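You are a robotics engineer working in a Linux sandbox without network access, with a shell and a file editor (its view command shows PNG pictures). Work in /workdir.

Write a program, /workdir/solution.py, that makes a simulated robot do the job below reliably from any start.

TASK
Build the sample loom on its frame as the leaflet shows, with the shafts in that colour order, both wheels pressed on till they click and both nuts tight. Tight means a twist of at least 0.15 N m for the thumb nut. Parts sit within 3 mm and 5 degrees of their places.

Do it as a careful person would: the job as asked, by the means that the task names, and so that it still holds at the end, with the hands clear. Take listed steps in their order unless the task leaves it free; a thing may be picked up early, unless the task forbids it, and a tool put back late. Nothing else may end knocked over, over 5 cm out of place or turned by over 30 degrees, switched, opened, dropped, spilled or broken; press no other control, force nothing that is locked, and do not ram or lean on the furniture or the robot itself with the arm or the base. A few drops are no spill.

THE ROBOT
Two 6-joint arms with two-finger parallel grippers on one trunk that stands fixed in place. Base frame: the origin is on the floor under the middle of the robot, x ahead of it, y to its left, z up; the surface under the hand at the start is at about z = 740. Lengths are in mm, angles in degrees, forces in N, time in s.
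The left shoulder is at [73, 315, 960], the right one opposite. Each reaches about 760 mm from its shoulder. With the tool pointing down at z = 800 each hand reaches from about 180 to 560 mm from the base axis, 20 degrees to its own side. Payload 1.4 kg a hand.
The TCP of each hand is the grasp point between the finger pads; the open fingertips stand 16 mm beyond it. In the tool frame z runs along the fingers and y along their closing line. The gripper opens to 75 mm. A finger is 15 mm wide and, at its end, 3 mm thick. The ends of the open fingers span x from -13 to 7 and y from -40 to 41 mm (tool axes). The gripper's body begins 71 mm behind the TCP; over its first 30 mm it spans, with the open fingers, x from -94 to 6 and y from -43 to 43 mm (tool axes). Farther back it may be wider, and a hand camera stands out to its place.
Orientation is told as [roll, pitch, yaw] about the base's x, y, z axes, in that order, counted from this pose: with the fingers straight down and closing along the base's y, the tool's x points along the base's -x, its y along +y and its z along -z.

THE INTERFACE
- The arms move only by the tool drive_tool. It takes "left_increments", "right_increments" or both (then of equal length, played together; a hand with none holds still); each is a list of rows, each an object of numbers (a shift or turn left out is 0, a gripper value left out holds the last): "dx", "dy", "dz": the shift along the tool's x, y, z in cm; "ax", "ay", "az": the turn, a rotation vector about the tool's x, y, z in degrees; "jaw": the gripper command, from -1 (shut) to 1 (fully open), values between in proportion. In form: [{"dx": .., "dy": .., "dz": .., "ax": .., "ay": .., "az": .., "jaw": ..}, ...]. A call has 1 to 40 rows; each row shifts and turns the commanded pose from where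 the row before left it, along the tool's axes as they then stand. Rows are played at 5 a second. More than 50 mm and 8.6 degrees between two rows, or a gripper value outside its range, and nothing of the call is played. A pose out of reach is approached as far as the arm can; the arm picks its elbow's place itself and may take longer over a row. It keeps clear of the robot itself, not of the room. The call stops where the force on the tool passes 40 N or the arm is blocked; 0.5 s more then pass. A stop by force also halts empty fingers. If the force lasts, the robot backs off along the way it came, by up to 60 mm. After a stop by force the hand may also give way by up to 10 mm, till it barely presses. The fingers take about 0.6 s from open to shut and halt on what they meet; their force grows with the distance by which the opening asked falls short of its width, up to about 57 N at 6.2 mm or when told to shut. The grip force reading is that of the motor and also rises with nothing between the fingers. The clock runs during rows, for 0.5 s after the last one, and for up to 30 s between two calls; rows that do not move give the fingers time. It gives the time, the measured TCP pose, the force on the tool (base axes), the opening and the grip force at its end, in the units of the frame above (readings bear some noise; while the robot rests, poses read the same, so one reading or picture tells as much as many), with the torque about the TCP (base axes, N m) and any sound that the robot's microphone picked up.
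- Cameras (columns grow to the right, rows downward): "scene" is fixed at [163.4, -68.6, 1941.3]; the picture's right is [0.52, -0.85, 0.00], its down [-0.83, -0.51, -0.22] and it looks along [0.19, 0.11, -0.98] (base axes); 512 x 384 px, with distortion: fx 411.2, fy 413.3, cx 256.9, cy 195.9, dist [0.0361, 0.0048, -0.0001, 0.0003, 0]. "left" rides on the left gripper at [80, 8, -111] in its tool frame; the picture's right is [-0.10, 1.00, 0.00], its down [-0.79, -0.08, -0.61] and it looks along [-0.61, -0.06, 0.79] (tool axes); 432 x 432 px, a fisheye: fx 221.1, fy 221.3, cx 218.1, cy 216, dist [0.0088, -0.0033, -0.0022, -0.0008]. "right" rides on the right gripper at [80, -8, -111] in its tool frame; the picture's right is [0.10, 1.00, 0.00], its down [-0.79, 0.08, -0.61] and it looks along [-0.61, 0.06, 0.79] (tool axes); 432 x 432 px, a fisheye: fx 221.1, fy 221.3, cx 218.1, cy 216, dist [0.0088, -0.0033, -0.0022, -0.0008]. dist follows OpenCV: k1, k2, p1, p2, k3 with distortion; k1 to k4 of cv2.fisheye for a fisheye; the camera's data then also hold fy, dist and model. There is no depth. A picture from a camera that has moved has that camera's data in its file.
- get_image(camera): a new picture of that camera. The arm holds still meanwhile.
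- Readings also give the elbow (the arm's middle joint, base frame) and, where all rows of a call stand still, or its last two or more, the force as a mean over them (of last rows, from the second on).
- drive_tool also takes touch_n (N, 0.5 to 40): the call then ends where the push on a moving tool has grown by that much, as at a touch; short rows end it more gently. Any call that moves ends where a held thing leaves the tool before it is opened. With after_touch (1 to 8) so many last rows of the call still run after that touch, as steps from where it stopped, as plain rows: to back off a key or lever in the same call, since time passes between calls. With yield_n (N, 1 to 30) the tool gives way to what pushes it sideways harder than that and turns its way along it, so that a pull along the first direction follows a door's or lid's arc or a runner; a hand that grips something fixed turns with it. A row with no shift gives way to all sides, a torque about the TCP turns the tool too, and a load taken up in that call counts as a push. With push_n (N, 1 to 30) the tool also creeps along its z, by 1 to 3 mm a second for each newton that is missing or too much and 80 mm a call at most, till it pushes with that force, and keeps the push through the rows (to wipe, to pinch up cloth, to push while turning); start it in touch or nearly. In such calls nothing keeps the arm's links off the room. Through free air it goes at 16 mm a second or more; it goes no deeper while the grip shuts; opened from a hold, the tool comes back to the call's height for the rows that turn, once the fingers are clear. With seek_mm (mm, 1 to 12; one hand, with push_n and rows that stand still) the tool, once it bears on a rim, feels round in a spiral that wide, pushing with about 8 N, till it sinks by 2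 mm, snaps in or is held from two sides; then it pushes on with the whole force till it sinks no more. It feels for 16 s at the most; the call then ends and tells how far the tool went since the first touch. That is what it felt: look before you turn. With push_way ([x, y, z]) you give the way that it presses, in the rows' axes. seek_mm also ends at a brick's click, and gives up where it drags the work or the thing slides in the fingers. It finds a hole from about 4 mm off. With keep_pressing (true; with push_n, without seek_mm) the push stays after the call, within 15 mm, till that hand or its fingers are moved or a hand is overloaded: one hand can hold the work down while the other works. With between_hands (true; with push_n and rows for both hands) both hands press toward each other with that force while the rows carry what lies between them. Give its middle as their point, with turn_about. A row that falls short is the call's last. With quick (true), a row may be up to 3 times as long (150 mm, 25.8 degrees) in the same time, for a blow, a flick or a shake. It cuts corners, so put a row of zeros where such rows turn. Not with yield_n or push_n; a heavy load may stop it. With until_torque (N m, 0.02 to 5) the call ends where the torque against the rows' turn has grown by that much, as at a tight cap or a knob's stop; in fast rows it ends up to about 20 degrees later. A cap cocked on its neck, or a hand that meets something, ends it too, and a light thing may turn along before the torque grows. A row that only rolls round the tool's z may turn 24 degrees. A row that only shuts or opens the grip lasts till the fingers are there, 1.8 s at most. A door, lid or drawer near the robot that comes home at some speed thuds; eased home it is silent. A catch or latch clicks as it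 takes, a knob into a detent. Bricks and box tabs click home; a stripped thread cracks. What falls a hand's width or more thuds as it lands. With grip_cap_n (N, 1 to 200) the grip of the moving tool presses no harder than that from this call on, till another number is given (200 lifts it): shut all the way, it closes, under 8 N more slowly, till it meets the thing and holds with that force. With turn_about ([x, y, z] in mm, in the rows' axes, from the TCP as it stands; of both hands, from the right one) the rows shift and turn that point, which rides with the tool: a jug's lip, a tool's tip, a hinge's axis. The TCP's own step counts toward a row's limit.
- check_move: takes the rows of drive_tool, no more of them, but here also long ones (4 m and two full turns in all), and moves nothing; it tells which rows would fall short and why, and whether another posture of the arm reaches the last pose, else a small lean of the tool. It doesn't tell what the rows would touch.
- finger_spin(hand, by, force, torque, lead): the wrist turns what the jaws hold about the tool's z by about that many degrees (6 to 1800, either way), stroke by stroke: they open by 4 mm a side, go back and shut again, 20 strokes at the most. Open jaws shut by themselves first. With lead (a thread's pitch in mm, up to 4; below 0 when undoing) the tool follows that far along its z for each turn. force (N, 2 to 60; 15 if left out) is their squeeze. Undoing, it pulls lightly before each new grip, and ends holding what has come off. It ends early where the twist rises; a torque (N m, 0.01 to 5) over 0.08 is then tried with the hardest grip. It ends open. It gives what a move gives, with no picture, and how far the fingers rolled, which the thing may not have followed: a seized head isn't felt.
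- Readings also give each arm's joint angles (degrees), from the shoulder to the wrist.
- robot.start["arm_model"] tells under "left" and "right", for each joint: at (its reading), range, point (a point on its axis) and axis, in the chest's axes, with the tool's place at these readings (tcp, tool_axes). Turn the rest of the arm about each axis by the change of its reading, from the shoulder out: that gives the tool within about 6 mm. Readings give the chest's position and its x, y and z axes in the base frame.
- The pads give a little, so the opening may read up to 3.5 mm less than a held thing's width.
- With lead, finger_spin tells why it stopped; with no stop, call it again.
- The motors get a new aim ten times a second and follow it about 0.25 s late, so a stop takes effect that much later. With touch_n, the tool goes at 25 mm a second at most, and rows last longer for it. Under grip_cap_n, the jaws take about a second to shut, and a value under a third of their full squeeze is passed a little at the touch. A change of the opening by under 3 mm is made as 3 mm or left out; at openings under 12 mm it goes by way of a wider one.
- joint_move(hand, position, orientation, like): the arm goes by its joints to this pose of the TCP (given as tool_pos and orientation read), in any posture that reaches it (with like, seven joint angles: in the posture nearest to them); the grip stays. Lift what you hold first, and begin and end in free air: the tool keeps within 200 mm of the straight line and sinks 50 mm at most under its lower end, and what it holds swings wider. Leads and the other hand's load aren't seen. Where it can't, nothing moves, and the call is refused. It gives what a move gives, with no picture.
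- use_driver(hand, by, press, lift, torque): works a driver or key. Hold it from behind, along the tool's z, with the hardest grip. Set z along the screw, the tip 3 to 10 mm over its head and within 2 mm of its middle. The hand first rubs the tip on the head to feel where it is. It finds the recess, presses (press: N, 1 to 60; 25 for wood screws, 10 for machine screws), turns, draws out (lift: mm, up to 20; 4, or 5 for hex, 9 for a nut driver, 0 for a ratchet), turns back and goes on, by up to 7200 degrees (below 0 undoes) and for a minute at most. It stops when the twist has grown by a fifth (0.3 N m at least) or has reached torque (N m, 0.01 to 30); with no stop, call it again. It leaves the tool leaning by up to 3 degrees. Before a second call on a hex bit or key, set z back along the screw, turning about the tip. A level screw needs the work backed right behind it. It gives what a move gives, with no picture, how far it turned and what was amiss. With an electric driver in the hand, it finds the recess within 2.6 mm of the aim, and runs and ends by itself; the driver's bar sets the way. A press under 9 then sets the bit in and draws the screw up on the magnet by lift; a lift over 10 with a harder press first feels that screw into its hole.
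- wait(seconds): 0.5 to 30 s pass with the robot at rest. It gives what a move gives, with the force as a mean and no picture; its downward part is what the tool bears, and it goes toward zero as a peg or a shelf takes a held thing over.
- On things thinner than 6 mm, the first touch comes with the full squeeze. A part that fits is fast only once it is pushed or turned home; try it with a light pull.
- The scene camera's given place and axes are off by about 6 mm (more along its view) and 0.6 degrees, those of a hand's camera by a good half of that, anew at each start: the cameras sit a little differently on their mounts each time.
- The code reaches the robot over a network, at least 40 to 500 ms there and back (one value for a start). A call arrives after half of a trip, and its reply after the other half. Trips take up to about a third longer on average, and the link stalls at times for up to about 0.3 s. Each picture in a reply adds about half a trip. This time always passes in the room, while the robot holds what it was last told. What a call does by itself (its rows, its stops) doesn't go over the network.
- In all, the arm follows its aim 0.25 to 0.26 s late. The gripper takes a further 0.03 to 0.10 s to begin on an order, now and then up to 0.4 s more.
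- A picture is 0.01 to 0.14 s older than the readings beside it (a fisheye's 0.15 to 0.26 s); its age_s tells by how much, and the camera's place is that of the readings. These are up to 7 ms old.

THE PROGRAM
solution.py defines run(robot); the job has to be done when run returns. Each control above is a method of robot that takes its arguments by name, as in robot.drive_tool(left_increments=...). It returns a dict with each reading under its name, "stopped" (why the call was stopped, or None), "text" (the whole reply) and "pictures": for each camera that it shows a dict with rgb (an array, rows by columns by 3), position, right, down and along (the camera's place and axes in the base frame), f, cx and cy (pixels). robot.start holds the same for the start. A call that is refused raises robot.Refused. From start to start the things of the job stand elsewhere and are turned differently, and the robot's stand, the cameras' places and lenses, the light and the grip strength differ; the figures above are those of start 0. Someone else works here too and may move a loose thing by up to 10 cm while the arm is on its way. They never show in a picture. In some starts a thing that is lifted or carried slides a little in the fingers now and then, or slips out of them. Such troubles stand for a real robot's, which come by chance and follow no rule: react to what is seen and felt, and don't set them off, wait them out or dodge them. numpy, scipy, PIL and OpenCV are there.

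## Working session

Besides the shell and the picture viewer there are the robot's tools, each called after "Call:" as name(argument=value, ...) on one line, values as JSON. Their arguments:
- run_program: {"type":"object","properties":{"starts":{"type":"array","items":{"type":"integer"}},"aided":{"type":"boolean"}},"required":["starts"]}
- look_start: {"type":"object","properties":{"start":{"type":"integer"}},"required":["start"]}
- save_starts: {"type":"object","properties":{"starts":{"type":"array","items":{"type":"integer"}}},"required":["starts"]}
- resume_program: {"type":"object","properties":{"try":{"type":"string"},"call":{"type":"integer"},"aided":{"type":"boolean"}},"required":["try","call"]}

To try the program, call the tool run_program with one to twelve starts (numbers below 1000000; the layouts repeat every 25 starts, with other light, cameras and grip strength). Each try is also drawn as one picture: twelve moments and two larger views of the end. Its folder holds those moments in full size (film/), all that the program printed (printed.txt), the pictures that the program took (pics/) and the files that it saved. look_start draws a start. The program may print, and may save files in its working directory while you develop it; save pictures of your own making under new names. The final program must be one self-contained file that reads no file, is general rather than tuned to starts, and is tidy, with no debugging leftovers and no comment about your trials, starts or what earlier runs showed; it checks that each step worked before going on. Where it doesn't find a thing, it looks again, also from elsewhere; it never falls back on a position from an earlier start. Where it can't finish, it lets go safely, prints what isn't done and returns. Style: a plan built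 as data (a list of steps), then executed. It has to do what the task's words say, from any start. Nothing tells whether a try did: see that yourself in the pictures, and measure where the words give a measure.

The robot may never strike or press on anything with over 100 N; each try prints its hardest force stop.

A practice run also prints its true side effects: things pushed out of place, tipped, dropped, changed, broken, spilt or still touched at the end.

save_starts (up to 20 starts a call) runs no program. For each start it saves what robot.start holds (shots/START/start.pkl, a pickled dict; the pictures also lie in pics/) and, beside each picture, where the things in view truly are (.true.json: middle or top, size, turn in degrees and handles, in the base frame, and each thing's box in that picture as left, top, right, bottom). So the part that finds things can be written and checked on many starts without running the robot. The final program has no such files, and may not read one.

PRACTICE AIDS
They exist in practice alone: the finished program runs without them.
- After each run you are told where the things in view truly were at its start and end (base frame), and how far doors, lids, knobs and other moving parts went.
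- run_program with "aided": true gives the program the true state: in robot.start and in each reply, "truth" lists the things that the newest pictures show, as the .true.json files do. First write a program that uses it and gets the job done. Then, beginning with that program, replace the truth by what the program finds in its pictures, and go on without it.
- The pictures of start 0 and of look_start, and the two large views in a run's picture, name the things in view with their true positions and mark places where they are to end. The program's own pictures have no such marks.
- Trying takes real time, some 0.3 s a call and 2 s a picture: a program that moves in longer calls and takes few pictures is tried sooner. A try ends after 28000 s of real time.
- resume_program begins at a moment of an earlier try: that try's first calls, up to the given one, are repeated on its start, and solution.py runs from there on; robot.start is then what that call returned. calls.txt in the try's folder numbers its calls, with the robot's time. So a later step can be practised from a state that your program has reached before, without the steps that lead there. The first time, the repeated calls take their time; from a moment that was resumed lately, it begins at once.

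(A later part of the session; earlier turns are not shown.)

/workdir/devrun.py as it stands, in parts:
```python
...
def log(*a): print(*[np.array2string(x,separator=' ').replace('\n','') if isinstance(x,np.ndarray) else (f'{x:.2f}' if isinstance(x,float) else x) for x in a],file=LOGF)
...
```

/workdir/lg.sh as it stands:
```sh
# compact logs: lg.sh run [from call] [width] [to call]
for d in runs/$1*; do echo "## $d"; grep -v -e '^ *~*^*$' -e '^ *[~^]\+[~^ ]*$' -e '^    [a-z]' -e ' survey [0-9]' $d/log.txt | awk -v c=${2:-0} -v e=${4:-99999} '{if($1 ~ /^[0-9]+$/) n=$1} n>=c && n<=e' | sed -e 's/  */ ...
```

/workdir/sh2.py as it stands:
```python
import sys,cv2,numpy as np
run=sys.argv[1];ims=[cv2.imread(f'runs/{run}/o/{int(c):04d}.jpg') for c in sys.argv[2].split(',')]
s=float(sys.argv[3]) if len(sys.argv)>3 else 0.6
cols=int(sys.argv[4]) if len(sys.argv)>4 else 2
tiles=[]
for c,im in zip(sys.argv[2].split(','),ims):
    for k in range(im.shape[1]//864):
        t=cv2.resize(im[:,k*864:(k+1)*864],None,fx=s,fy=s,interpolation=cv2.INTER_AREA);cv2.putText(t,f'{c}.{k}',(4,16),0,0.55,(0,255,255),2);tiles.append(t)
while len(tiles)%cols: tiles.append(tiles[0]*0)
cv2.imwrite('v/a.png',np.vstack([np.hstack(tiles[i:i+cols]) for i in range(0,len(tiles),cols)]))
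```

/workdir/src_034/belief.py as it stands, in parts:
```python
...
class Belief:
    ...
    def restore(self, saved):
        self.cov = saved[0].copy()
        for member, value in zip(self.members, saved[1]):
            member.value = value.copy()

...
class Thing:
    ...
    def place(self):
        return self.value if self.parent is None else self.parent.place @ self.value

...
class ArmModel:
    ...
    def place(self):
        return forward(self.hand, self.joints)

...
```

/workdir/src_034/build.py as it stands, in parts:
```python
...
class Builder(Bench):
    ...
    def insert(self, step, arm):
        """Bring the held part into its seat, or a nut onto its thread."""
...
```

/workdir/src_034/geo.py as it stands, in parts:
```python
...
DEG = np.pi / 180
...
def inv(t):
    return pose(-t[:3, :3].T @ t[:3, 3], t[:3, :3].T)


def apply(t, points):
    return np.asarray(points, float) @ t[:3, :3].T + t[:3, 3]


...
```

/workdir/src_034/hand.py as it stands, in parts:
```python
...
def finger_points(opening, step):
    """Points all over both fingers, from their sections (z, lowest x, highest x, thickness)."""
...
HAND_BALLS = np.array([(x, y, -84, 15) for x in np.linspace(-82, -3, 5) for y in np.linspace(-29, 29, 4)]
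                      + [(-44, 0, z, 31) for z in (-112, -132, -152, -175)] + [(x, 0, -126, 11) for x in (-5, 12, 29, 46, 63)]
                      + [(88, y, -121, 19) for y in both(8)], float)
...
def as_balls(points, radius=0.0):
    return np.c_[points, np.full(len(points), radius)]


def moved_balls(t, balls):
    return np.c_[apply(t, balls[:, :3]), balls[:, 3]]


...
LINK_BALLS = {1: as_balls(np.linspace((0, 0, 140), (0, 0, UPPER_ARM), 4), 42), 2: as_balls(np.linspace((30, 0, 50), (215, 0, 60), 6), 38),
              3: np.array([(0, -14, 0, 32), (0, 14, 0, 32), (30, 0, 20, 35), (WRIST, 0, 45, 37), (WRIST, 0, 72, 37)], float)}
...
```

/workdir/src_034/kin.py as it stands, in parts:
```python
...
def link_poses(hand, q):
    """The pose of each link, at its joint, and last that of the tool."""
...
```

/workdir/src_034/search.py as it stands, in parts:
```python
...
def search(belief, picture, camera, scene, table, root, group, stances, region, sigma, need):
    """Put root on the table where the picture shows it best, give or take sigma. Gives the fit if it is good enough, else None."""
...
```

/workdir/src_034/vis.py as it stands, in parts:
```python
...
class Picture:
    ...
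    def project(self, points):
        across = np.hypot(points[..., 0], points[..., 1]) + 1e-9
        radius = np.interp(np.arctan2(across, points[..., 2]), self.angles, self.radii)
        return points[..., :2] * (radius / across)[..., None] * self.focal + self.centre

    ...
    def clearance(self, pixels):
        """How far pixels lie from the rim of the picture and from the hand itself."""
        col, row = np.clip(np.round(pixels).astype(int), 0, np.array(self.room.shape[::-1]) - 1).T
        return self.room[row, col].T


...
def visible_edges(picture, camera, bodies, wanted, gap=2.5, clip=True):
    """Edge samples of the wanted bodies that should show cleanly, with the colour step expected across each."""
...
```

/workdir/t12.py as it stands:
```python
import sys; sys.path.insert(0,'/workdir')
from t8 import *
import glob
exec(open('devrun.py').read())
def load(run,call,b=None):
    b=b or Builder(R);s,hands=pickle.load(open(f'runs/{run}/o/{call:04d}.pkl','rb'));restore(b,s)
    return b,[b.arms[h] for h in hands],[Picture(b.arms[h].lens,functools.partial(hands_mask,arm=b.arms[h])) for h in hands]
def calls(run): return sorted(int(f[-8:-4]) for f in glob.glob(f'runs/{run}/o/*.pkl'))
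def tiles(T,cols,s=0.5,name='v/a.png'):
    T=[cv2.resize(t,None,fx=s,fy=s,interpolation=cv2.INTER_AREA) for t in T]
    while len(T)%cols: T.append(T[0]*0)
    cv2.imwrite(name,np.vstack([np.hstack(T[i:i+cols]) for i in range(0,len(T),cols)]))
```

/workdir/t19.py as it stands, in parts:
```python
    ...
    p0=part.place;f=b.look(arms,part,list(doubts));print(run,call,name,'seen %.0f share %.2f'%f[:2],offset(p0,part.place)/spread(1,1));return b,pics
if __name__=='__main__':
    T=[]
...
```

```bash
cd /workdir && cat > z1.py <<'E'
# crops around a part: z1.py "[(run,part,[calls])]" half cols -> v/a.png (each view raw, with the model's edges)
import sys; sys.path.insert(0,'/workdir')
from t12 import *
def crop(b,arm,p,part,half,size=220,edges=True,at=None):
    c=p.project(apply(inv(arm.camera.place),(apply(part.place,part.shape.bounds.mean(0)) if at is None else at)[None]))[0];s=size/2/half
    M=np.array([[-s,0,size/2+s*c[0]],[0,-s,size/2+s*c[1]]]);im=cv2.warpAffine(np.ascontiguousarray(p.rgb[:,:,::-1]),M,(size,size),flags=cv2.INTER_CUBIC)
    im=(255*(im/255.)**0.7).astype(np.uint8)
    if edges:
        sc=b.scene if part in b.scene else b.scene+[part]
        e=visible_edges(p,arm.camera.place,[(t.shape,t.place) for t in sc],[sc.index(part)])
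        for q in e['pixel']@M[:,:2].T+M[:,2]:
            x,y=np.round(q).astype(int)
            if 0<=x<size and 0<=y<size: im[y,x]=(255,255,0)
    return im
if __name__=='__main__':
    T=[];half=float(sys.argv[2])
    for run,name,cs in eval(sys.argv[1]):
        for c in cs:
            b,arms,pics=load(run if isinstance(run,str) else '034_start%d'%run,c)
            for a,p in zip(arms,pics):
                t=crop(b,a,p,b.parts[name],half);cv2.putText(t,f'{run} {c} {a.hand[0]}',(2,12),0,0.4,(0,255,255),1);T.append(t)
    tiles(T,int(sys.argv[3]),1)
E
python3 z1.py "[(60,'left nut',[967,974,980,984,999]),(66,'left nut',[1020,1026,1032,1038,1043]),(67,'left nut',[1155,1159,1163,1176])]" 40 6
```

```text
(no output)
```

View /workdir/v/a.png

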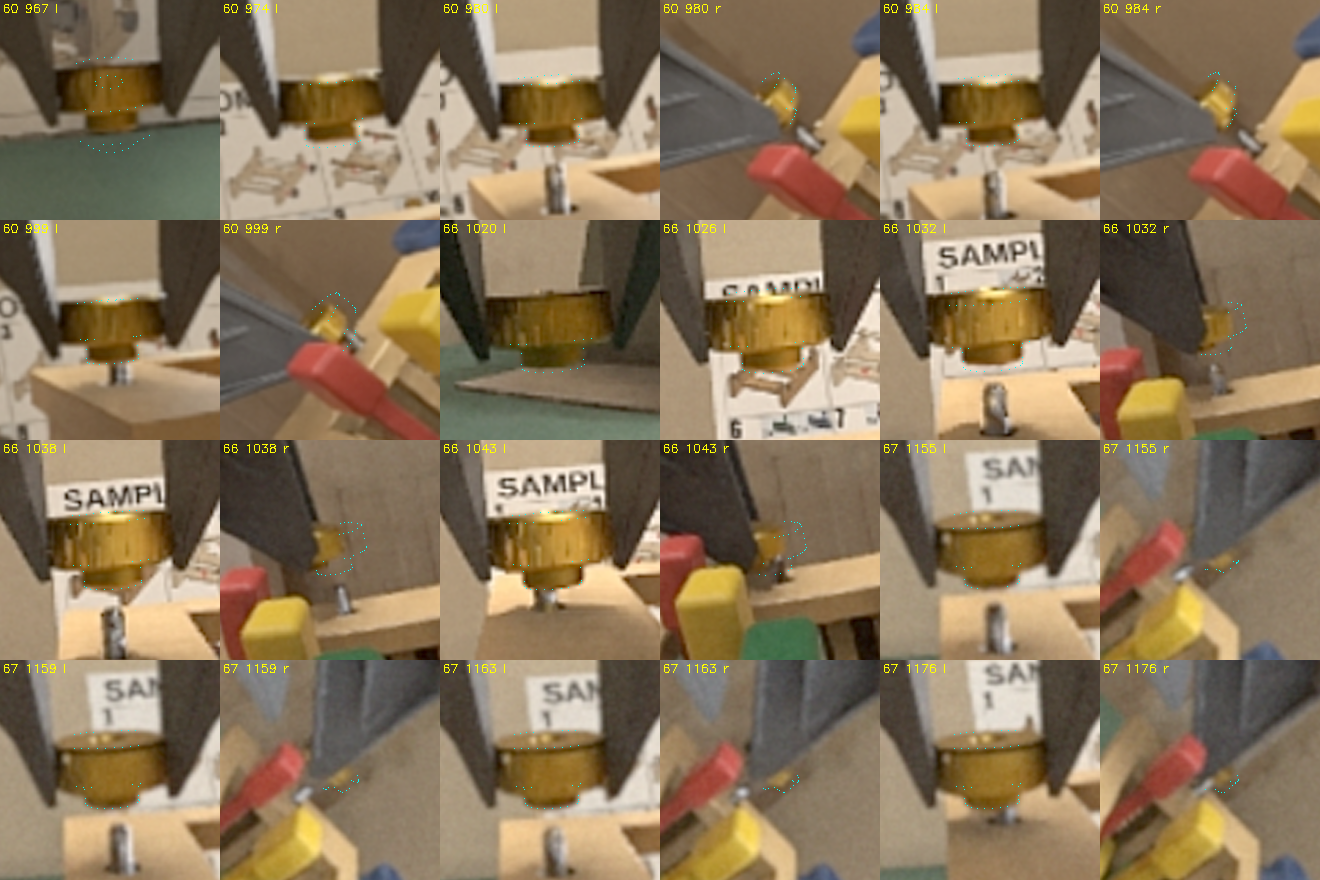

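```bash
cd /workdir && python3 - <<'E'
import cv2,numpy as np
T=[]
for r,c in ((66,1032),(66,1043),(60,980),(67,1163)):
    im=cv2.imread(f'runs/034_start{r}/o/{c:04d}.jpg');T.append(cv2.resize(im[:,864:],None,fx=.78,fy=.78,interpolation=cv2.INTER_AREA))
cv2.imwrite('v/a.png',np.vstack([np.hstack(T[:2]),np.hstack(T[2:])]))
E
cat src/vis.py
```

```text
from shapes import *

# ---------------------------------------------------------------- pictures and edge matching
TABLE_Z, BURNT_OUT = 740.0, 238
LOOK, SHADING = np.array(list(LOOKS.values())), np.array([0.5, -0.08, -0.12])
TO_LIGHT_AND_HUE = np.array([[0.35, 0.45, 0.2], [1, -1, 0], [0.35, 0.35, -0.7]])
FUZZY = [MATERIALS.index(m) for m in ("steel", "brass", "wires")]


class Picture:
    """A hand camera's fisheye picture. Points and rays are in the camera's axes."""

    def __init__(self, data, hidden=None):
        self.rgb = np.asarray(data["rgb"])
        self.fits = []  #dev
        self.focal = np.array([data["f"], data["fy"]])
        self.centre = np.array([data["cx"], data["cy"]])
        self.angles = np.linspace(0, 1.6, 801)
        self.radii = self.angles * (1 + sum(k * self.angles ** (2 * i + 2) for i, k in enumerate(data["dist"])))
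        self.smooth = cv2.GaussianBlur(self.rgb.astype(np.float32), (0, 0), 0.6)
        self.coarse = (np.log(cv2.GaussianBlur(self.smooth, (0, 0), 0.9) + 12) @ TO_LIGHT_AND_HUE.T).astype(np.float32)
        rows, cols = self.rgb.shape[:2]
        free = np.hypot(*np.meshgrid(np.arange(cols) - data["cx"], np.arange(rows) - data["cy"])) < 0.545 * cols
        free[[0, -1]] = free[:, [0, -1]] = False
        if hidden is not None:
            free &= ~hidden(self)
        self.room = cv2.distanceTransform(free.astype(np.uint8), cv2.DIST_L2, 3)

    def project(self, points):
        across = np.hypot(points[..., 0], points[..., 1]) + 1e-9
        radius = np.interp(np.arctan2(across, points[..., 2]), self.angles, self.radii)
        return points[..., :2] * (radius / across)[..., None] * self.focal + self.centre

    def rays(self, pixels):
        flat = (pixels - self.centre) / self.focal
        angle = np.interp(np.linalg.norm(flat, axis=-1), self.radii, self.angles)[..., None]
        return np.concatenate([unit(flat) * np.sin(angle), np.cos(angle)], -1)

    @staticmethod
    def sample(image, pixels):
        pixels = pixels.astype(np.float32)
        return cv2.remap(image, pixels[..., 0], pixels[..., 1], cv2.INTER_LINEAR)

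    def clearance(self, pixels):
        """How far pixels lie from the rim of the picture and from the hand itself."""
        col, row = np.clip(np.round(pixels).astype(int), 0, np.array(self.room.shape[::-1]) - 1).T
        return self.room[row, col].T


def cast(bodies, camera, rays):
    """What the rays meet: distance, body number (-1 for the table), material and normal."""
    rays = rays @ camera[:3, :3].T
    distance = np.minimum((camera[2, 3] - TABLE_Z + 15) / np.maximum(-rays[:, 2], 1e-6), 5000)
    who, material, normal = np.full(len(rays), -1), np.zeros(len(rays), int), np.tile(Z, (len(rays), 1))
    for number, (shape, place) in enumerate(bodies):
        hit, d, m, n = shape.cast(apply(inv(place), camera[:3, 3]), rays @ place[:3, :3])
        nearer = d < distance[hit]
        hit = hit[nearer]
        distance[hit], who[hit], material[hit], normal[hit] = d[nearer], number, m[nearer], n[nearer] @ place[:3, :3].T
    return distance, who, material, normal


def visible_edges(picture, camera, bodies, wanted, gap=2.5, clip=True):
    """Edge samples of the wanted bodies that should show cleanly, with the colour step expected across each."""
    found = []
    for number in wanted:
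        shape, place = bodies[number]
        local = inv(camera) @ place
        rows = shape.outline(inv(local)[:3, 3])
        points = apply(local, shape.points(rows))
        pixels = picture.project(points)
        tangent = picture.project(points + 0.5 * rows[:, 4:7] @ local[:3, :3].T) - pixels
        keep = ((picture.clearance(pixels) > 3) | (not clip)) & (points[:, 2] > 20) & (np.linalg.norm(tangent, axis=1) > 0.08)
        cells = np.c_[pixels[keep] // gap, np.round(unit(tangent[keep])), np.linalg.norm(points[keep], axis=1) // 6]
        keep = np.flatnonzero(keep)[np.unique(cells, axis=0, return_index=True)[1]]
        found.append((np.full(len(keep), number), rows[keep], shape.points(rows[keep]), pixels[keep],
                      unit(tangent[keep])[:, ::-1] * (1, -1), np.linalg.norm(points[keep], axis=1)))
    names = "body", "row", "point", "pixel", "normal", "range"
    edges = {name: np.concatenate([f[i] for f in found]) for i, name in enumerate(names)}

    def beside(px):
        spots = edges["pixel"] + np.array(both(px))[:, None, None] * edges["normal"]
        return [a.reshape(2, len(edges["body"]), *a.shape[1:]) for a in cast(bodies, camera, picture.rays(spots).reshape(-1, 3))]

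    distance, who = beside(0.05)[:2]
    keep = ((who == edges["body"]) & (np.abs(distance - edges["range"]) < 2.5)).any(0) & (distance.min(0) > edges["range"] - 3)
    edges = {name: values[keep] for name, values in edges.items()}
    (distance, who, material, normal), (_, who_far, material_far, normal_far) = beside(0.5), beside(2.2)
    clean = ((who == who_far) & (material == material_far) & ((normal * normal_far).sum(2) > 0.6)).all(0)
    look = LOOK[material] + SHADING * (normal_far[..., 2:] - 1)
    edges.update(step=look[1] - look[0], look=look.swapaxes(0, 1), who=who.T, material=material.T)
    edges["vague"] = np.isin(material, FUZZY).any(0) | (distance.max(0) > 900)
    distinct = (material[0] != material[1]) | ((normal[0] * normal[1]).sum(1) < 0.5) | (np.abs(distance[0] - distance[1]) > 8)
    keep = clean & distinct
    return {name: values[keep] for name, values in edges.items()}


def unshaded(difference):
    """A difference in look, less the change of hue that comes with more or less light."""
    return difference + difference[..., :1] * (0, 0.13, 0.18)


def edge_candidates(picture, edges, reach, count=4):
    """Colour steps across each edge sample: their offsets (px) and how well each suits the expected step."""
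    offsets = np.arange(-reach - 2, reach + 2.1, 0.5)
    normal = edges["normal"][:, None]
    line = edges["pixel"][:, None] + offsets[:, None] * normal
    colour = sum(picture.sample(picture.smooth, line + s * normal[..., ::-1] * (1, -1)) for s in (-1.2, 0, 1.2)) / 3
    slope = np.linalg.norm(colour[:, 2:] - colour[:, :-2], axis=2)[:, 2:-2]
    light, clipped = np.log(colour + 12), colour > BURNT_OUT
    rise, expected = light[:, 8:] - light[:, :-8], edges["step"][:, None] @ np.linalg.inv(TO_LIGHT_AND_HUE.T)
    expected = np.where(np.where(expected > rise, clipped[:, 8:], clipped[:, :-8]), rise, expected) @ TO_LIGHT_AND_HUE.T
    step, before, here, after = rise @ TO_LIGHT_AND_HUE.T, slope[:, :-2], slope[:, 1:-1], slope[:, 2:]
    spread = np.array([0.35, 0.07, 0.08]) + np.array([0.15, 0.2, 0.2]) * np.abs(edges["step"][:, None]) + 0.15 * edges["vague"][:, None, None]
    misfit = ((unshaded(step - expected) / spread) ** 2).sum(2)
    strength = (step * step * (1, 3, 3)).sum(2)
    suits = strength / (strength + 0.15 ** 2) * (1 + misfit / 6) ** -3
    suits *= (here > before) & (here >= after) & (here > 2.0) & (picture.clearance(line[:, 4:-4]) > 2)
    exact = offsets[4:-4] + 0.25 * (before - after) / np.minimum(before - 2 * here + after, -1e-6)
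    best = np.argsort(-suits, 1)[:, :count]
    return np.take_along_axis(exact, best, 1), np.take_along_axis(suits, best, 1)


def lies_on_edge(picture, edges, shifts):
    """Whether the picture changes across each shifted edge sample, in whatever colours; and whether it could, not being burnt out."""
    normal, spots = edges["normal"][:, None, None], edges["pixel"] + edges["normal"] * shifts[:, None]
    grid = spots[:, None, None] + np.arange(-4, 4.1, 0.5)[:, None, None] * normal + np.array([-2, 0, 2])[:, None] * normal[..., ::-1] * (1, -1)
    colour = picture.sample(picture.smooth, grid.reshape(len(spots), -1, 2)).reshape(*grid.shape[:3], 3)
    light = np.log(colour + 12)
    across = np.linalg.norm((light[:, 3:] - light[:, :-3]).mean(2), axis=2)
    along = np.linalg.norm((light[:, 5:12, 2] - light[:, 5:12, 0]).mean(1), axis=1) * 1.5 / 4
    peak = across[:, 5:9].max(1)
    return (peak > 0.035) & (peak > 2.5 * along) & (peak > 0.9 * across[:, 3:11].max(1)), colour[:, 2:-2].min((1, 2, 3)) < BURNT_OUT - 8


def edge_rows(picture, local, edges, pick):
    """How far (px) edge samples move across themselves with a nudge of their body."""
    points, normal = edges["point"][pick], edges["normal"][pick]
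    seen = apply(local, points)
    pixels = picture.project(seen)
    gradient = np.stack([((picture.project(seen + 0.1 * axis) - pixels) * normal).sum(1) * 10 for axis in local[:3, :3].T], 1)
    return np.c_[gradient, np.cross(points, gradient)]
```

View /workdir/v/a.png

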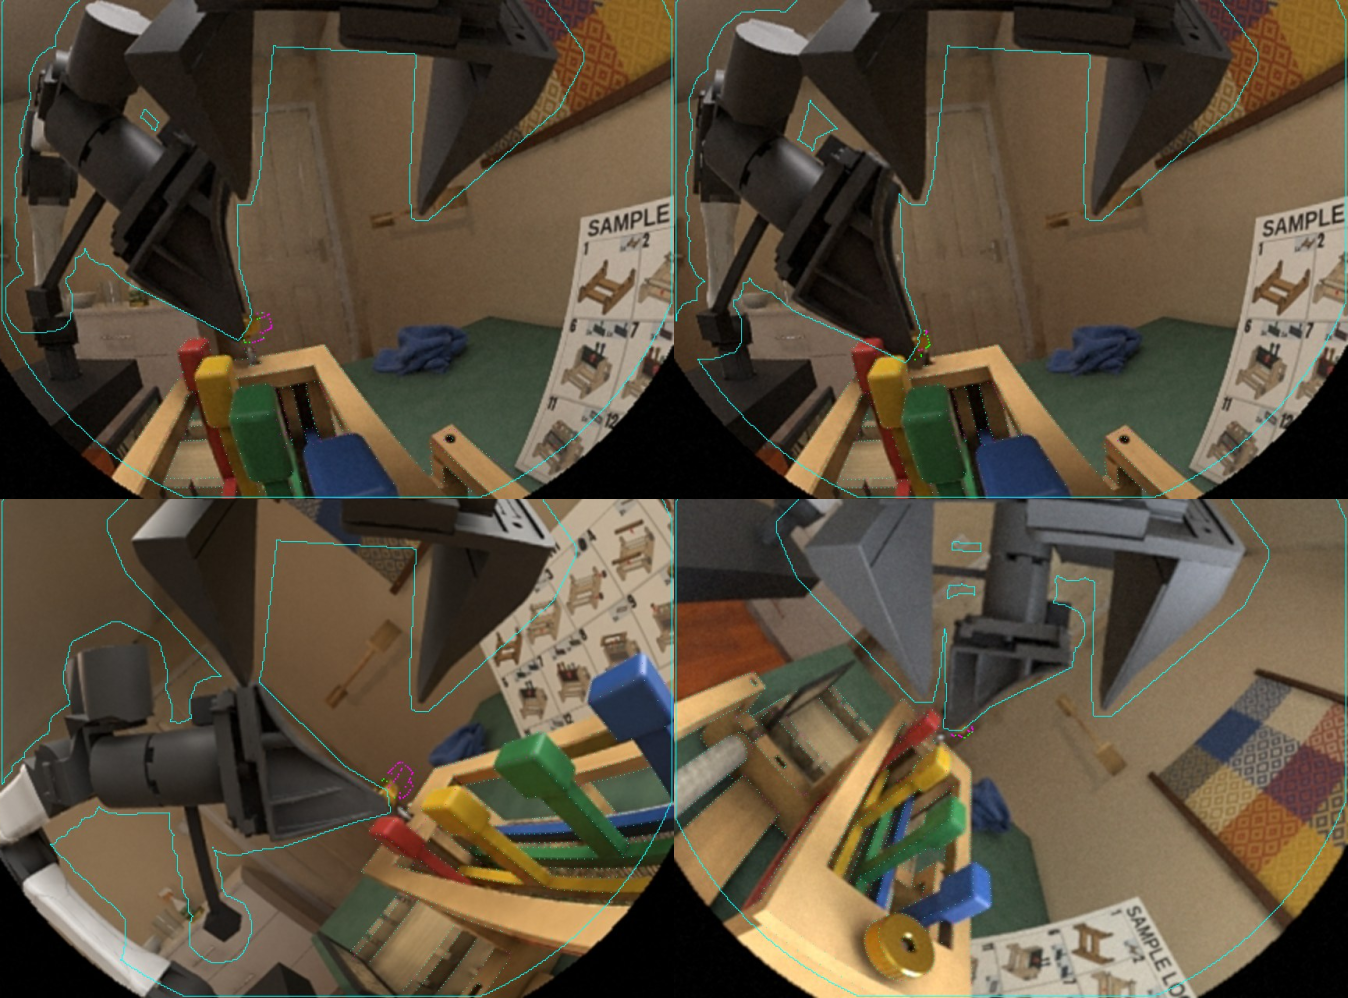

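```bash
cd /workdir && cat > z2.py <<'E'
import sys; sys.path.insert(0,'/workdir')
from t12 import *
import re
b=Builder(R)
for run in map(int,sys.argv[1].split(',')):
    run=f'034_start{run}';L=open(f'runs/{run}/log.txt').read()
    for name in sys.argv[2].split(','):
        m=re.search(f'=== {name} call (\d+).*?\n=== .*? call (\d+)',L,re.S)
        if not m: continue
        out=[];last=None
        for c in calls(run):
            if int(m[1])<c<int(m[2]):
                s,h=pickle.load(open(f'runs/{run}/o/{c:04d}.pkl','rb'));restore(b,s);p=b.parts[name]
                if isinstance(p.parent,Arm):
                    a=p.parent;mid=apply(p.value,(0,0,11.5));ax=p.value[:3,2];cam=np.linalg.norm(mid-a.camera.value[:3,3])
                    if last is None or c-last>25: out.append(f'\n  {a.hand[0]} plan {apply(inv(a.grasp.tool),(0,0,11.5))[[0,2]].round(1)} {np.degrees(np.arctan2(inv(a.grasp.tool)[0,2],-inv(a.grasp.tool)[2,2])):.0f}:')
                    out.append(f'{c}({mid[0]:.1f},{mid[2]:.1f},{np.degrees(np.arctan2(ax[0],-ax[2])):.0f})');last=c
        print(run,name,' '.join(out[:14]))
E
python3 z2.py 52,56,58,60,64,66,67 "right nut,left nut"
```

```text
034_start52 right nut 
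  r plan [ 0.9 13.1] -36: 975(1.1,13.5,-36) 
  r plan [-1.6 11.3] -28: 1009(-0.4,10.6,-28) 1017(-1.7,10.3,-24) 1023(-1.1,10.3,-26) 1029(-0.7,9.5,-27)
034_start52 left nut 
  l plan [-0.1 11. ] -48: 1181(-0.3,11.7,-48) 1188(-0.4,12.4,-48) 1195(-0.6,12.8,-48) 1199(-0.8,13.2,-48) 1203(-1.1,13.6,-48) 1208(-1.9,14.6,-49)
034_start56 right nut 
  l plan [ 0.2 10.6] -52: 892(-0.0,11.0,-52) 900(-0.5,10.8,-50) 906(-1.4,11.2,-50) 910(-1.8,11.9,-50) 914(-1.6,11.7,-50) 919(-1.6,11.7,-50)
034_start56 left nut 
  l plan [-1.8 11.7] -32: 1047(-2.8,11.7,-32) 1054(-3.8,11.7,-33) 1060(-4.1,12.2,-34) 1064(-4.5,12.6,-34) 1069(-4.5,12.6,-34)
034_start58 right nut 
  l plan [ 0.2 10.6] -52: 930(0.3,11.5,-52) 938(0.4,12.3,-51) 944(-0.3,12.4,-50) 948(-0.5,12.5,-50) 952(-0.3,12.4,-51) 957(-0.4,12.3,-51)
034_start58 left nut 
  l plan [-1.7 11.9] -36: 1085(-2.7,11.5,-36) 1092(-3.8,11.4,-37) 1098(-3.9,11.6,-37) 1102(-3.6,10.9,-37) 1107(-3.6,10.9,-37)
034_start60 right nut 
  l plan [-0.1 11. ] -48: 814(0.9,10.4,-48) 822(-1.0,9.5,-47) 829(-1.9,9.8,-47) 833(-2.5,10.8,-47) 837(-2.4,10.7,-47) 842(-2.3,10.5,-47)
034_start60 left nut 
  l plan [-1.6 11.3] -28: 967(-0.0,12.9,-28) 974(-3.0,11.5,-51) 980(-5.6,14.2,-51) 984(-6.1,15.2,-51) 988(-6.9,16.4,-51) 990(-7.2,17.0,-51) 999(-8.2,19.3,-55) 
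  l plan [-1.8 12.4] -12: 1049(-1.7,11.5,-12) 1051(-5.8,-2.3,-7) 
  l plan [-1.7 11.9] -36: 1080(-2.3,11.7,-36) 1087(-3.9,11.5,-33)
034_start64 right nut 
  r plan [ 2.5 11.8] -52: 870(1.5,10.6,-52) 880(0.4,10.1,-51) 887(0.6,10.3,-51) 891(0.7,10.7,-52) 896(0.7,10.7,-52)
034_start64 left nut 
  l plan [-0.5 11.4] -44: 1047(-1.6,10.6,-44) 1054(-2.5,10.7,-44) 1060(-2.8,11.0,-44) 1064(-3.6,12.1,-44) 1069(-3.7,12.2,-44)
034_start66 right nut 
  r plan [-1.8 11.7] -32: 845(-1.6,10.6,-32) 853(-3.5,10.2,-33) 860(-3.6,10.5,-33) 865(-3.6,10.6,-34)
034_start66 left nut 
  l plan [ 0.2 10.6] -52: 1020(-1.0,10.2,-52) 1026(-1.6,10.2,-50) 1032(-3.9,16.0,-48) 1034(-3.8,15.8,-48) 1038(-7.1,19.3,-50) 1043(-6.6,18.7,-50) 
  l plan [-1.8 11.7] -32: 1171(-2.0,11.7,-32) 1173(-2.0,11.7,-32) 1179(-2.0,11.7,-32) 1181(-2.9,11.4,-31) 1187(-2.9,11.4,-31) 1189(-2.9,11.5,-31)
034_start67 right nut 
  l plan [-0.1 11. ] -48: 928(-1.4,11.2,-48) 
  r plan [-1.2 11.8] -40: 956(-0.3,11.9,-40) 964(-1.2,12.5,-37) 972(-2.3,13.4,-42) 976(-1.2,11.8,-42) 980(-1.3,12.1,-42) 985(-1.2,12.0,-42)
034_start67 left nut 
  l plan [-0.5 11.4] -44: 1118(-3.0,10.5,-44) 1125(-5.9,13.7,-43) 1131(-6.1,14.2,-44) 1135(-6.5,14.7,-44) 1155(-6.1,14.3,-44) 1159(-6.8,15.2,-44) 1163(-6.8,15.2,-44) 1176(-6.8,15.1,-44) 
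  l plan [-1.2 11.8] -40: 1229(-0.6,12.6,-40) 1237(0.7,12.7,-41) 1243(0.7,12.6,-41) 1247(-0.5,16.0,-48)/workdir/z2.py:8: SyntaxWarning: invalid escape sequence '\d'
  m=re.search(f'=== {name} call (\d+).*?\n=== .*? call (\d+)',L,re.S)
```

```bash
cd /workdir && sh lg.sh 034_start73 285 170 385 | grep -v ">> jump" | head -75
```

```text
## runs/034_start73
 286 582s look beam 1 share 0.92 seen 47 
 289 587s look beam 1 share 0.90 seen 46 
 290 592s closing [0.2 1.1 0.9 0.1 -0.1 -0 ] [0.1 -0.1 -0 0 0 -0.1]
 294 598s look beam 1 share 0.83 seen 28 
 294 598s chain right c=0.0 p=[-0 42 18] z=[-0 0 -1] y=[-1 -0 0] | left c=2.9 p=[4 3 9] z=[-1 -0.2 0 ] y=[0 0 -1] |
 299 608s look beam 1 share 0.89 seen 30 
 303 614s look beam 2 share 0.91 seen 92 
 305 616s look beam 1 share 0.89 seen 62 
 308 621s look beam 1 share 0.81 seen 61 
 309 627s closing [0.4 -0.3 -1.2 0.1 -0.1 0.1] [0 -0.1 0 -0 -0 0.1]
 315 633s look beam 2 share 0.79 seen 88 
 315 633s chain left c=0.0 p=[5 4 9] z=[-1 -0.2 -0 ] y=[0 -0 -1] |
 325 656s look beam 1 share 0.97 seen 34 
 331 667s look beam 2 share 0.84 seen 96 
 331 667s at [[0 -0.5] [0.1 -0.5]] [22.2 22.1]
 332 672s entered [[0.7 -0.9 0 ] [0.8 -0.9 0 ]] [8.8 12.7]
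 333 678s worked 2.00 [[-0.1 -0.1 0 ] [-2.1 -0.1 0 ]] [2.8 0.5]
 334 679s glided [[0.5 -0.6 0 ] [-1.2 -0.6 0 ]] [0.1 1.6]
 337 680s look beam 2 share 0.91 seen 118 
 337 680s at [[0.6 -0.3] [0.9 -0.3]] [0.1 2.2]
 338 687s worked 3.00 [[0.4 0.1 0 ] [0 0.1 0 ]] [-0.4 -0.4]
 341 688s look beam 2 share 0.90 seen 115 
 341 688s at [[0.4 0.3] [0.7 0.3]] [-0.2 -0.1]
 347 696s look beam 2 share 0.88 seen 159 
 347 696s seated? [[2 0.5 0 ] [1.7 0.7 0 ]] [0.8 7.6] 159.51 0.88
 355 720s look beam 1 share 0.96 seen 121 
 355 720s seated? [[-0.2 -0.8 0 ] [-1.2 -0.7 0 ]] [1 6.4] 121.60 0.96
 358 727s look beam 1 share 0.85 seen 114 
 358 727s seated? [[-0.5 -0.1 0 ] [-1.7 -0.1 0 ]] [0.8 3.5] 114.84 0.85
 358 727s TROUBLE it does not sit in its place
 362 737s look beam 1 share 0.87 seen 111 
 362 737s chain left c=7.2 p=[9 4 9] z=[-1 -0.2 0 ] y=[0 0 -1] |
 370 760s look beam 1 share 0.85 seen 66 
 373 765s look beam 1 share 0.79 seen 59 
 375 774s closing [7.4 -15.3 -11.1 1.1 -0.5 -1.5] [-0.3 1.6 0.2 -0.1 -0.1 0.1]
 378 786s closing [5.6 -13.9 -6.8 1.1 -0.3 -1.4] [-0.6 2.5 -0 -0.3 0.1 -0 ]
 381 797s closing [5.1 -11.4 -5.8 0.8 0.2 -1 ] [-0.5 3 0.5 -0.4 -0 -0 ]
 383 805s TROUBLE the jaws did not get round it
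```

```bash
cd /workdir && sh lg.sh 034_start71 360 170 440 | grep -v ">> jump" | head -50; sh lg.sh 034_start52 370 170 450 | grep -v ">> jump" | head -50
```

```text
## runs/034_start71
 361 758s look beam 1 share 0.90 seen 28 
 367 768s look beam 2 share 0.86 seen 120 
 367 768s at [[2 1.1] [0.6 1.1]] [24.1 27.1]
 371 774s look beam 2 share 0.91 seen 124 
 371 774s at [[0.6 1.5] [0.6 1.5]] [17 15.8]
 372 779s entered [[0.4 -0.9 0 ] [1.5 -0.9 0 ]] [10.7 13.9]
 373 785s worked 2.00 [[-0.2 -0.3 0 ] [-1.6 -0.2 0 ]] [3.5 -0.6]
 374 786s glided [[1.9 -0.4 0 ] [1.2 -0.4 0 ]] [-0.5 0.2]
 377 787s look beam 2 share 0.93 seen 117 
 377 787s at [[1.1 -0.3] [1.3 -0.3]] [-0.5 0.7]
 383 794s look beam 2 share 0.84 seen 172 WIDE
 383 794s seated? [[0.3 -0.4 0 ] [-0.3 -0.2 0 ]] [1.7 11.7] 172.41 0.84
 391 815s look beam 1 share 0.90 seen 114 
 391 815s seated? [[-1 -0.8 0 ] [-4.7 -0.6 0 ]] [1.4 8.6] 114.36 0.90
 396 830s look beam 1 share 0.89 seen 114 
 396 830s seated? [[-1.2 -0.8 0 ] [-5.9 -0.6 0 ]] [0.8 8.8] 114.39 0.89
 396 830s TROUBLE it does not sit in its place
 400 837s look beam 1 share 0.90 seen 74 
 400 837s chain left c=6.1 p=[-9 -4 9] z=[1 0.2 0 ] y=[0 0 -1] |
 408 857s look beam 1 share 0.85 seen 77 WIDE
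 411 862s look beam 1 share 0.95 seen 72 
 412 867s closing [-0.2 3 -0.9 0.1 0.1 0.1] [0 0.1 0.1 -0.4 0.1 0.1]
 416 872s look beam 1 share 0.89 seen 31 
 416 872s chain left c=0.0 p=[-11 -4 9] z=[1 0.2 0 ] y=[0 -0 -1] |
 420 876s look beam 1 share 0.94 seen 31 
 427 890s look beam 2 share 0.93 seen 127 
 427 890s at [[-1 2.6] [-2.4 2.6]] [22.9 23.1]
 431 895s look beam 2 share 0.91 seen 126 
 431 895s at [[0.7 0 ] [1.3 0 ]] [20.6 21.9]
 432 900s entered [[0.5 -0.1 0 ] [0.7 -0.1 0 ]] [9 11.8]
 433 906s worked 2.00 [[0.2 -0.6 0 ] [-2.4 -0.5 0 ]] [2.3 -1 ]
 434 908s glided [[1.1 -1.2 0 ] [-0.3 -1.2 0 ]] [0.4 1 ]
 437 909s look beam 2 share 0.95 seen 120 
 437 909s at [[0.4 -0.6] [1 -0.6]] [0.1 1.5]
## runs/034_start52
 373 734s look beam 1 share 0.93 seen 13 
 379 745s look beam 2 share 0.91 seen 117 
 379 745s at [[-1 0.4] [0.2 0.4]] [22.1 21 ]
 380 750s entered [[-0.1 -0.9 0 ] [0.3 -0.8 0 ]] [10.6 13.8]
 381 755s worked 2.00 [[0.1 -2 0 ] [-3.8 -1.9 0 ]] [3 -0.9]
 382 756s glided [[1.4 -2.6 0 ] [-1.5 -2.5 0 ]] [0.5 1.1]
 385 758s look beam 2 share 0.95 seen 110 
 385 758s at [[1.3 -0.7] [1.4 -0.7]] [1.3 1.8]
 391 764s look beam 2 share 0.34 seen 172 WIDE
 391 764s seated? [[1.7 -0.8 0 ] [1.4 -0.8 0 ]] [1.8 2.4] 172.31 0.34
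 394 770s look beam 1 share 0.63 seen 132 WIDE
 394 770s seated? [[4.6 0 0 ] [5 0 0 ]] [7.6 6.7] 132.87 0.63
 406 793s look beam 1 share 0.58 seen 114 WIDE
 406 793s seated? [[2.2 -1.2 0 ] [4.3 -1.2 0 ]] [12.5 10.9] 114.80 0.58
 406 793s TROUBLE it does not sit in its place
 413 812s look beam 1 share 0.54 seen 118 WIDE
 413 812s chain right c=4.0 p=[5 3 9] z=[-1 -0 0] y=[0 0 -1] |
 418 820s look beam 1 share 0.85 seen 79 
 421 825s look beam 1 share 0.86 seen 69 
 423 834s closing [-0.4 -1.1 0.6 0 -0.3 0.1] [-0.2 -0.1 -0 -0.2 -0.3 -0.1]
 427 839s look beam 1 share 0.82 seen 27 
 427 839s chain right c=0.0 p=[4 2 10] z=[-1 -0 -0] y=[0 -0 -1] |
 430 842s look beam 1 share 0.88 seen 29 
 437 856s look beam 2 share 0.82 seen 89 
 437 856s at [[-3.3 3 ] [-1.2 3 ]] [23.1 22.5]
 441 861s look beam 2 share 0.86 seen 89 
 441 861s at [[-1.2 1.1] [-1.5 1.1]] [22 22]
 445 866s look beam 2 share 0.86 seen 92 
 445 866s at [[-0.3 0.9] [-0.5 0.9]] [21.8 21.6]
 446 870s entered [[0.2 0.2 0 ] [0.2 0.2 0 ]] [8.2 7.7]
 447 876s worked 2.00 [[-0.3 -0.2 0 ] [0.1 -0.2 0 ]] [0.5 1.9]
 450 877s look beam 2 share 0.80 seen 86 
 450 877s at [[-0.2 0.1] [0.1 0.1]] [0.3 1.3]
```

```bash
cd /workdir && python3 sh2.py 034_start73 341,347,355,358,370,373 0.5 3
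```

```text
(no output)
```

View /workdir/v/a.png

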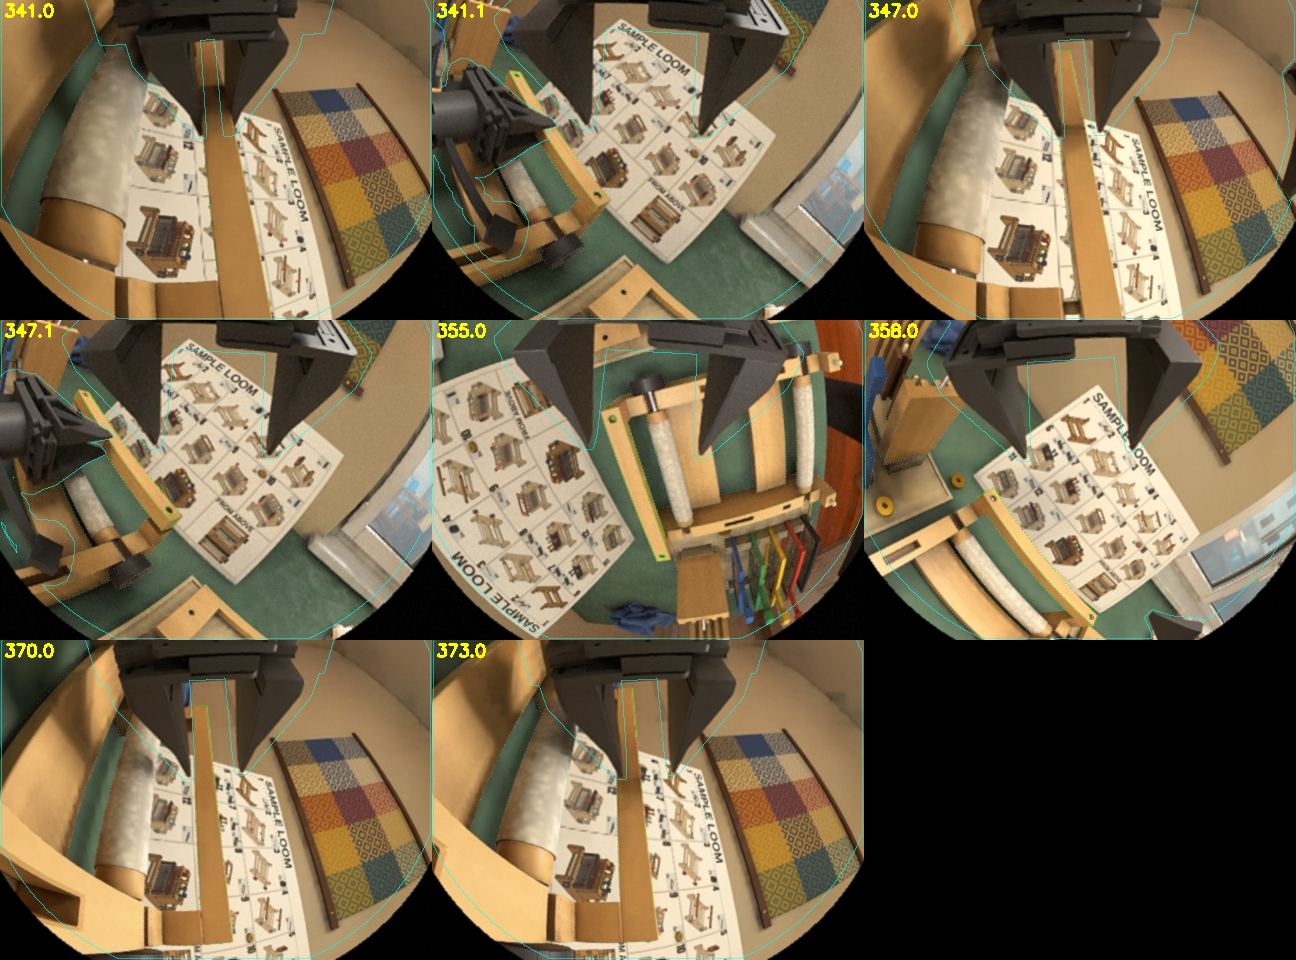

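```bash
cd /workdir && cat > z3.py <<'E'
import sys; sys.path.insert(0,'/workdir')
from t12 import *
def gaps(b,a,top=3):
    L=link_poses(a.hand,a.joints);names={t:k for k,t in {**b.parts,**b.fixtures}.items()};out=[]
    sets={'fingers':moved_balls(L[-1],as_balls(np.vstack(finger_points(a.opening,8)))),'palm':moved_balls(L[-1],HAND_BALLS[:20]),'motor':moved_balls(L[-1],HAND_BALLS[20:24]),'cam':moved_balls(L[-1],HAND_BALLS[24:])}
    for k,B in LINK_BALLS.items():
        for i in range(len(B)): sets[f'L{k}.{i}']=moved_balls(L[k],B[i:i+1])
    for n,B in sets.items():
        for t in b.scene:
            if t.parent is not a: out.append((clearance(B,[(t.shape,t.place)],60),n,names[t]))
    return ' | '.join(f'{n}-{t} {g:.1f}' for g,n,t in sorted(out)[:top])
if __name__=='__main__':
    b=Builder(R)
    for run,hand,cs in eval(sys.argv[1]):
        for c in cs:
            restore(b,pickle.load(open(f'runs/034_start{run}/o/{c:04d}.pkl','rb'))[0]);a=b.arms[hand]
            print(run,c,a.place[:3,3].round(),'q',(a.q/DEG).round(),'lag',None if a.known_command is None else ((a.known_command-a.q)/DEG).round(1),'fr',b.frame.place[:2,3].round(),gaps(b,a,4))
E
python3 z3.py "[(73,'left',[331,337,341,347,370,373]),(71,'left',[367,371,377,383,408,411,437]),(52,'left',[379,385,391]),(52,'right',[450])]"; cat src/kin.py | sed -n 1,40p; ls runs/034_start73/film; grep -n "^3[3-4][0-9]\b" runs/034_start73/calls.txt | cut -c1-250 | sed -n 8,18p
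```

```text
73 331 [ 622. -100.  864.] q [ 44.  75.  66. -52. 142.  90.] lag [ 0.1  0.9 -1.  -2.   0.4  0.3] fr [477. -97.] fingers-back roller 26.4 | cam-frame 29.3 | L3.0-front roller 31.5 | fingers-frame 32.2
73 337 [622. -99. 843.] q [ 44.  79.  63. -54. 141.  90.] lag [ 0.1  1.2 -1.4 -0.9  0.7 -0. ] fr [477. -97.] fingers-back roller 6.8 | cam-frame 8.4 | L3.0-front roller 9.0 | L3.1-frame 12.5
73 341 [622. -98. 841.] q [ 44.  79.  64. -54. 141.  90.] lag [ 0.1  0.8  0.9  3.2  0.2 -0.4] fr [477. -97.] fingers-back roller 5.6 | cam-frame 6.6 | L3.0-front roller 9.5 | L3.1-frame 12.3
73 347 [600. -97. 852.] q [ 46.  74.  72. -59. 144.  90.] lag [ 1.  -0.3  1.  -1.   0.5  0.4] fr [477. -97.] fingers-back beam 0.1 | L3.0-front roller 12.1 | L3.1-front roller 16.1 | cam-frame 17.2
73 370 [ 568. -108.  850.] q [ 49.  72.  79. -63. 146.  91.] lag [ 0.2  1.7 -1.3 -0.6  0.4 -0.1] fr [477. -97.] L3.1-frame 8.1 | L2.5-frame 9.4 | L3.1-front roller 10.3 | motor-front roller 14.7
73 373 [ 593. -110.  855.] q [ 47.  75.  71. -59. 144.  89.] lag [-0.6  1.9 -0.3  0.4 -0.7 -0.3] fr [477. -97.] fingers-back beam 7.1 | L3.0-front roller 11.7 | L3.1-front roller 13.8 | cam-frame 18.0
71 367 [ 575. -163.  865.] q [ 51.  78.  59. -45. 150.  90.] lag [ 0.2  0.9 -1.  -1.3  0.5  0. ] fr [ 427. -158.] fingers-back roller 28.1 | L3.1-frame 31.7 | fingers-frame 32.1 | palm-frame 32.6
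71 371 [ 575. -162.  857.] q [ 51.  79.  58. -44. 151.  89.] lag [ 0.3  0.4 -0.9 -1.1  0.4  0.4] fr [ 427. -158.] fingers-back roller 20.6 | cam-frame 23.5 | L3.1-frame 26.2 | fingers-frame 26.9
71 377 [ 576. -164.  840.] q [ 51.  83.  54. -46. 151.  89.] lag [ 0.1  0.7 -0.4 -1.6  0.4  0.1] fr [ 427. -158.] fingers-back roller 4.6 | cam-frame 6.5 | L3.1-frame 9.4 | L3.0-front roller 11.5
71 383 [ 554. -162.  852.] q [ 53.  79.  63. -50. 153.  89.] lag [ 1.2 -0.2  0.9 -1.1  0.5  0.1] fr [ 427. -158.] fingers-back beam -2.7 | L3.0-front roller 11.7 | L3.1-frame 15.9 | L2.5-frame 17.9
71 408 [ 520. -172.  846.] q [ 56.  74.  70. -47. 155.  96.] lag [-0.   0.8 -0.4 -0.7  0.2  0.5] fr [ 427. -158.] L2.5-frame 12.5 | L3.1-frame 16.2 | motor-front roller 18.3 | cam-frame 18.6
71 411 [ 546. -172.  841.] q [ 54.  79.  61. -45. 154.  91.] lag [-0.1  1.1 -0.5  0.3 -0.2 -0.1] fr [ 427. -158.] cam-frame 8.4 | fingers-back beam 9.0 | fingers-back roller 11.6 | L3.0-front roller 12.2
71 437 [ 568. -168.  841.] q [ 52.  83.  55. -46. 152.  90.] lag [ 0.   0.9 -0.8 -0.9  0.5  0.5] fr [ 427. -158.] cam-frame 8.0 | fingers-back roller 9.2 | L3.0-front roller 9.6 | L3.1-frame 12.9
52 379 [ 626. -120.  858.] q [ 45.  78.  58. -43. 146.  93.] lag [ 0.2  0.9 -1.1 -1.7  0.2  0.3] fr [ 477. -114.] fingers-back roller 25.4 | cam-frame 28.4 | fingers-frame 30.6 | L3.0-front roller 31.0
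52 385 [ 626. -121.  837.] q [ 44.  83.  55. -45. 145.  93.] lag [ 0.   1.2 -1.1 -1.7  0.9 -0.1] fr [ 477. -114.] fingers-back roller 5.3 | cam-frame 6.8 | L3.0-front roller 9.6 | L3.1-frame 11.9
52 391 [ 595. -121.  856.] q [ 47.  76.  67. -52. 148.  93.] lag [ 0.9  0.3  0.9 -0.4  0.5  0. ] fr [ 477. -114.] fingers-back beam 6.8 | L3.0-front roller 14.9 | L2.5-frame 15.0 | L3.1-front roller 17.2
52 450 [ 629. -121.  837.] q [ 30.  64.  99. -72. 117. -86.] lag [ 0.1  0.3  0.4  0.4  0.2 -0. ] fr [ 477. -114.] fingers-back roller 7.6 | cam-frame 12.6 | palm-frame 13.2 | fingers-frame 15.4
from geo import *

# ---------------------------------------------------------------- the arms' kinematics
SIDE = {"left": -1, "right": 1}
JOINT_MIN = np.array([-148, -88, 2, -88, 2, -118]) * DEG
JOINT_MAX = np.array([173, 118, 175, 88, 178, 118]) * DEG
SHOULDER_OUT, UPPER_ARM, FOREARM, WRIST = 20.0, 264.0, (245.0, 60.0), 74.0
FLANGE_TO_TOOL = pose((166.3, 0, -44), [[0, 0, 1], [0, 1, 0], [-1, 0, 0]])
TOOL_TO_FLANGE = inv(FLANGE_TO_TOOL)


def arm_base(hand):
    return np.array([60.0, -300.0 * SIDE[hand], 960.0])


def link_poses(hand, q):
    """The pose of each link, at its joint, and last that of the tool."""
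    s = SIDE[hand]
    steps = [(arm_base(hand), Z * s * q[0]), (X * SHOULDER_OUT, Y * q[1]), (Z * UPPER_ARM, Y * (q[2] - np.pi / 2)),
             (X * FOREARM[0] + Z * FOREARM[1], Y * q[3]), (X * WRIST, Z * s * (np.pi / 2 - q[4])), (X * 0, X * s * q[5])]
    links = [np.eye(4)]
    for position, turn in steps:
        links.append(links[-1] @ pose(position, rot(turn)))
    return links[1:] + [links[-1] @ FLANGE_TO_TOOL]


def forward(hand, q):
    return link_poses(hand, q)[-1]


def jacobian(hand, q):
    """The tool's shift and turn, in base axes, for each joint."""
    *links, tool = link_poses(hand, q)
    s = SIDE[hand]
    axes = np.array([link[:3, :3] @ a for link, a in zip(links, (Z * s, Y, Y, Y, -Z * s, X * s))])
    return np.c_[np.cross(axes, tool[:3, 3] - np.array([link[:3, 3] for link in links])), axes].T


def inverse(hand, tool, offsets):
    """Joint angles for tool poses, and the margin (degrees) left to the limits of joints that read less by the offsets."""
00_0s.png
01_48s.png
02_85s.png
03_122s.png
04_153s.png
05_219s.png
06_295s.png
07_434s.png
08_544s.png
09_757s.png
10_890s.png
11_1041s.png
337:337 680.6 s get_image
338:338 686.9 s drive_tool
339:339 688.2 s wait
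340:340 688.4 s get_image
341:341 688.7 s get_image
342:342 690.5 s drive_tool
343:343 692.1 s drive_tool
344:344 694.3 s drive_tool
345:345 695.6 s wait
346:346 695.8 s get_image
347:347 696.2 s get_image
```

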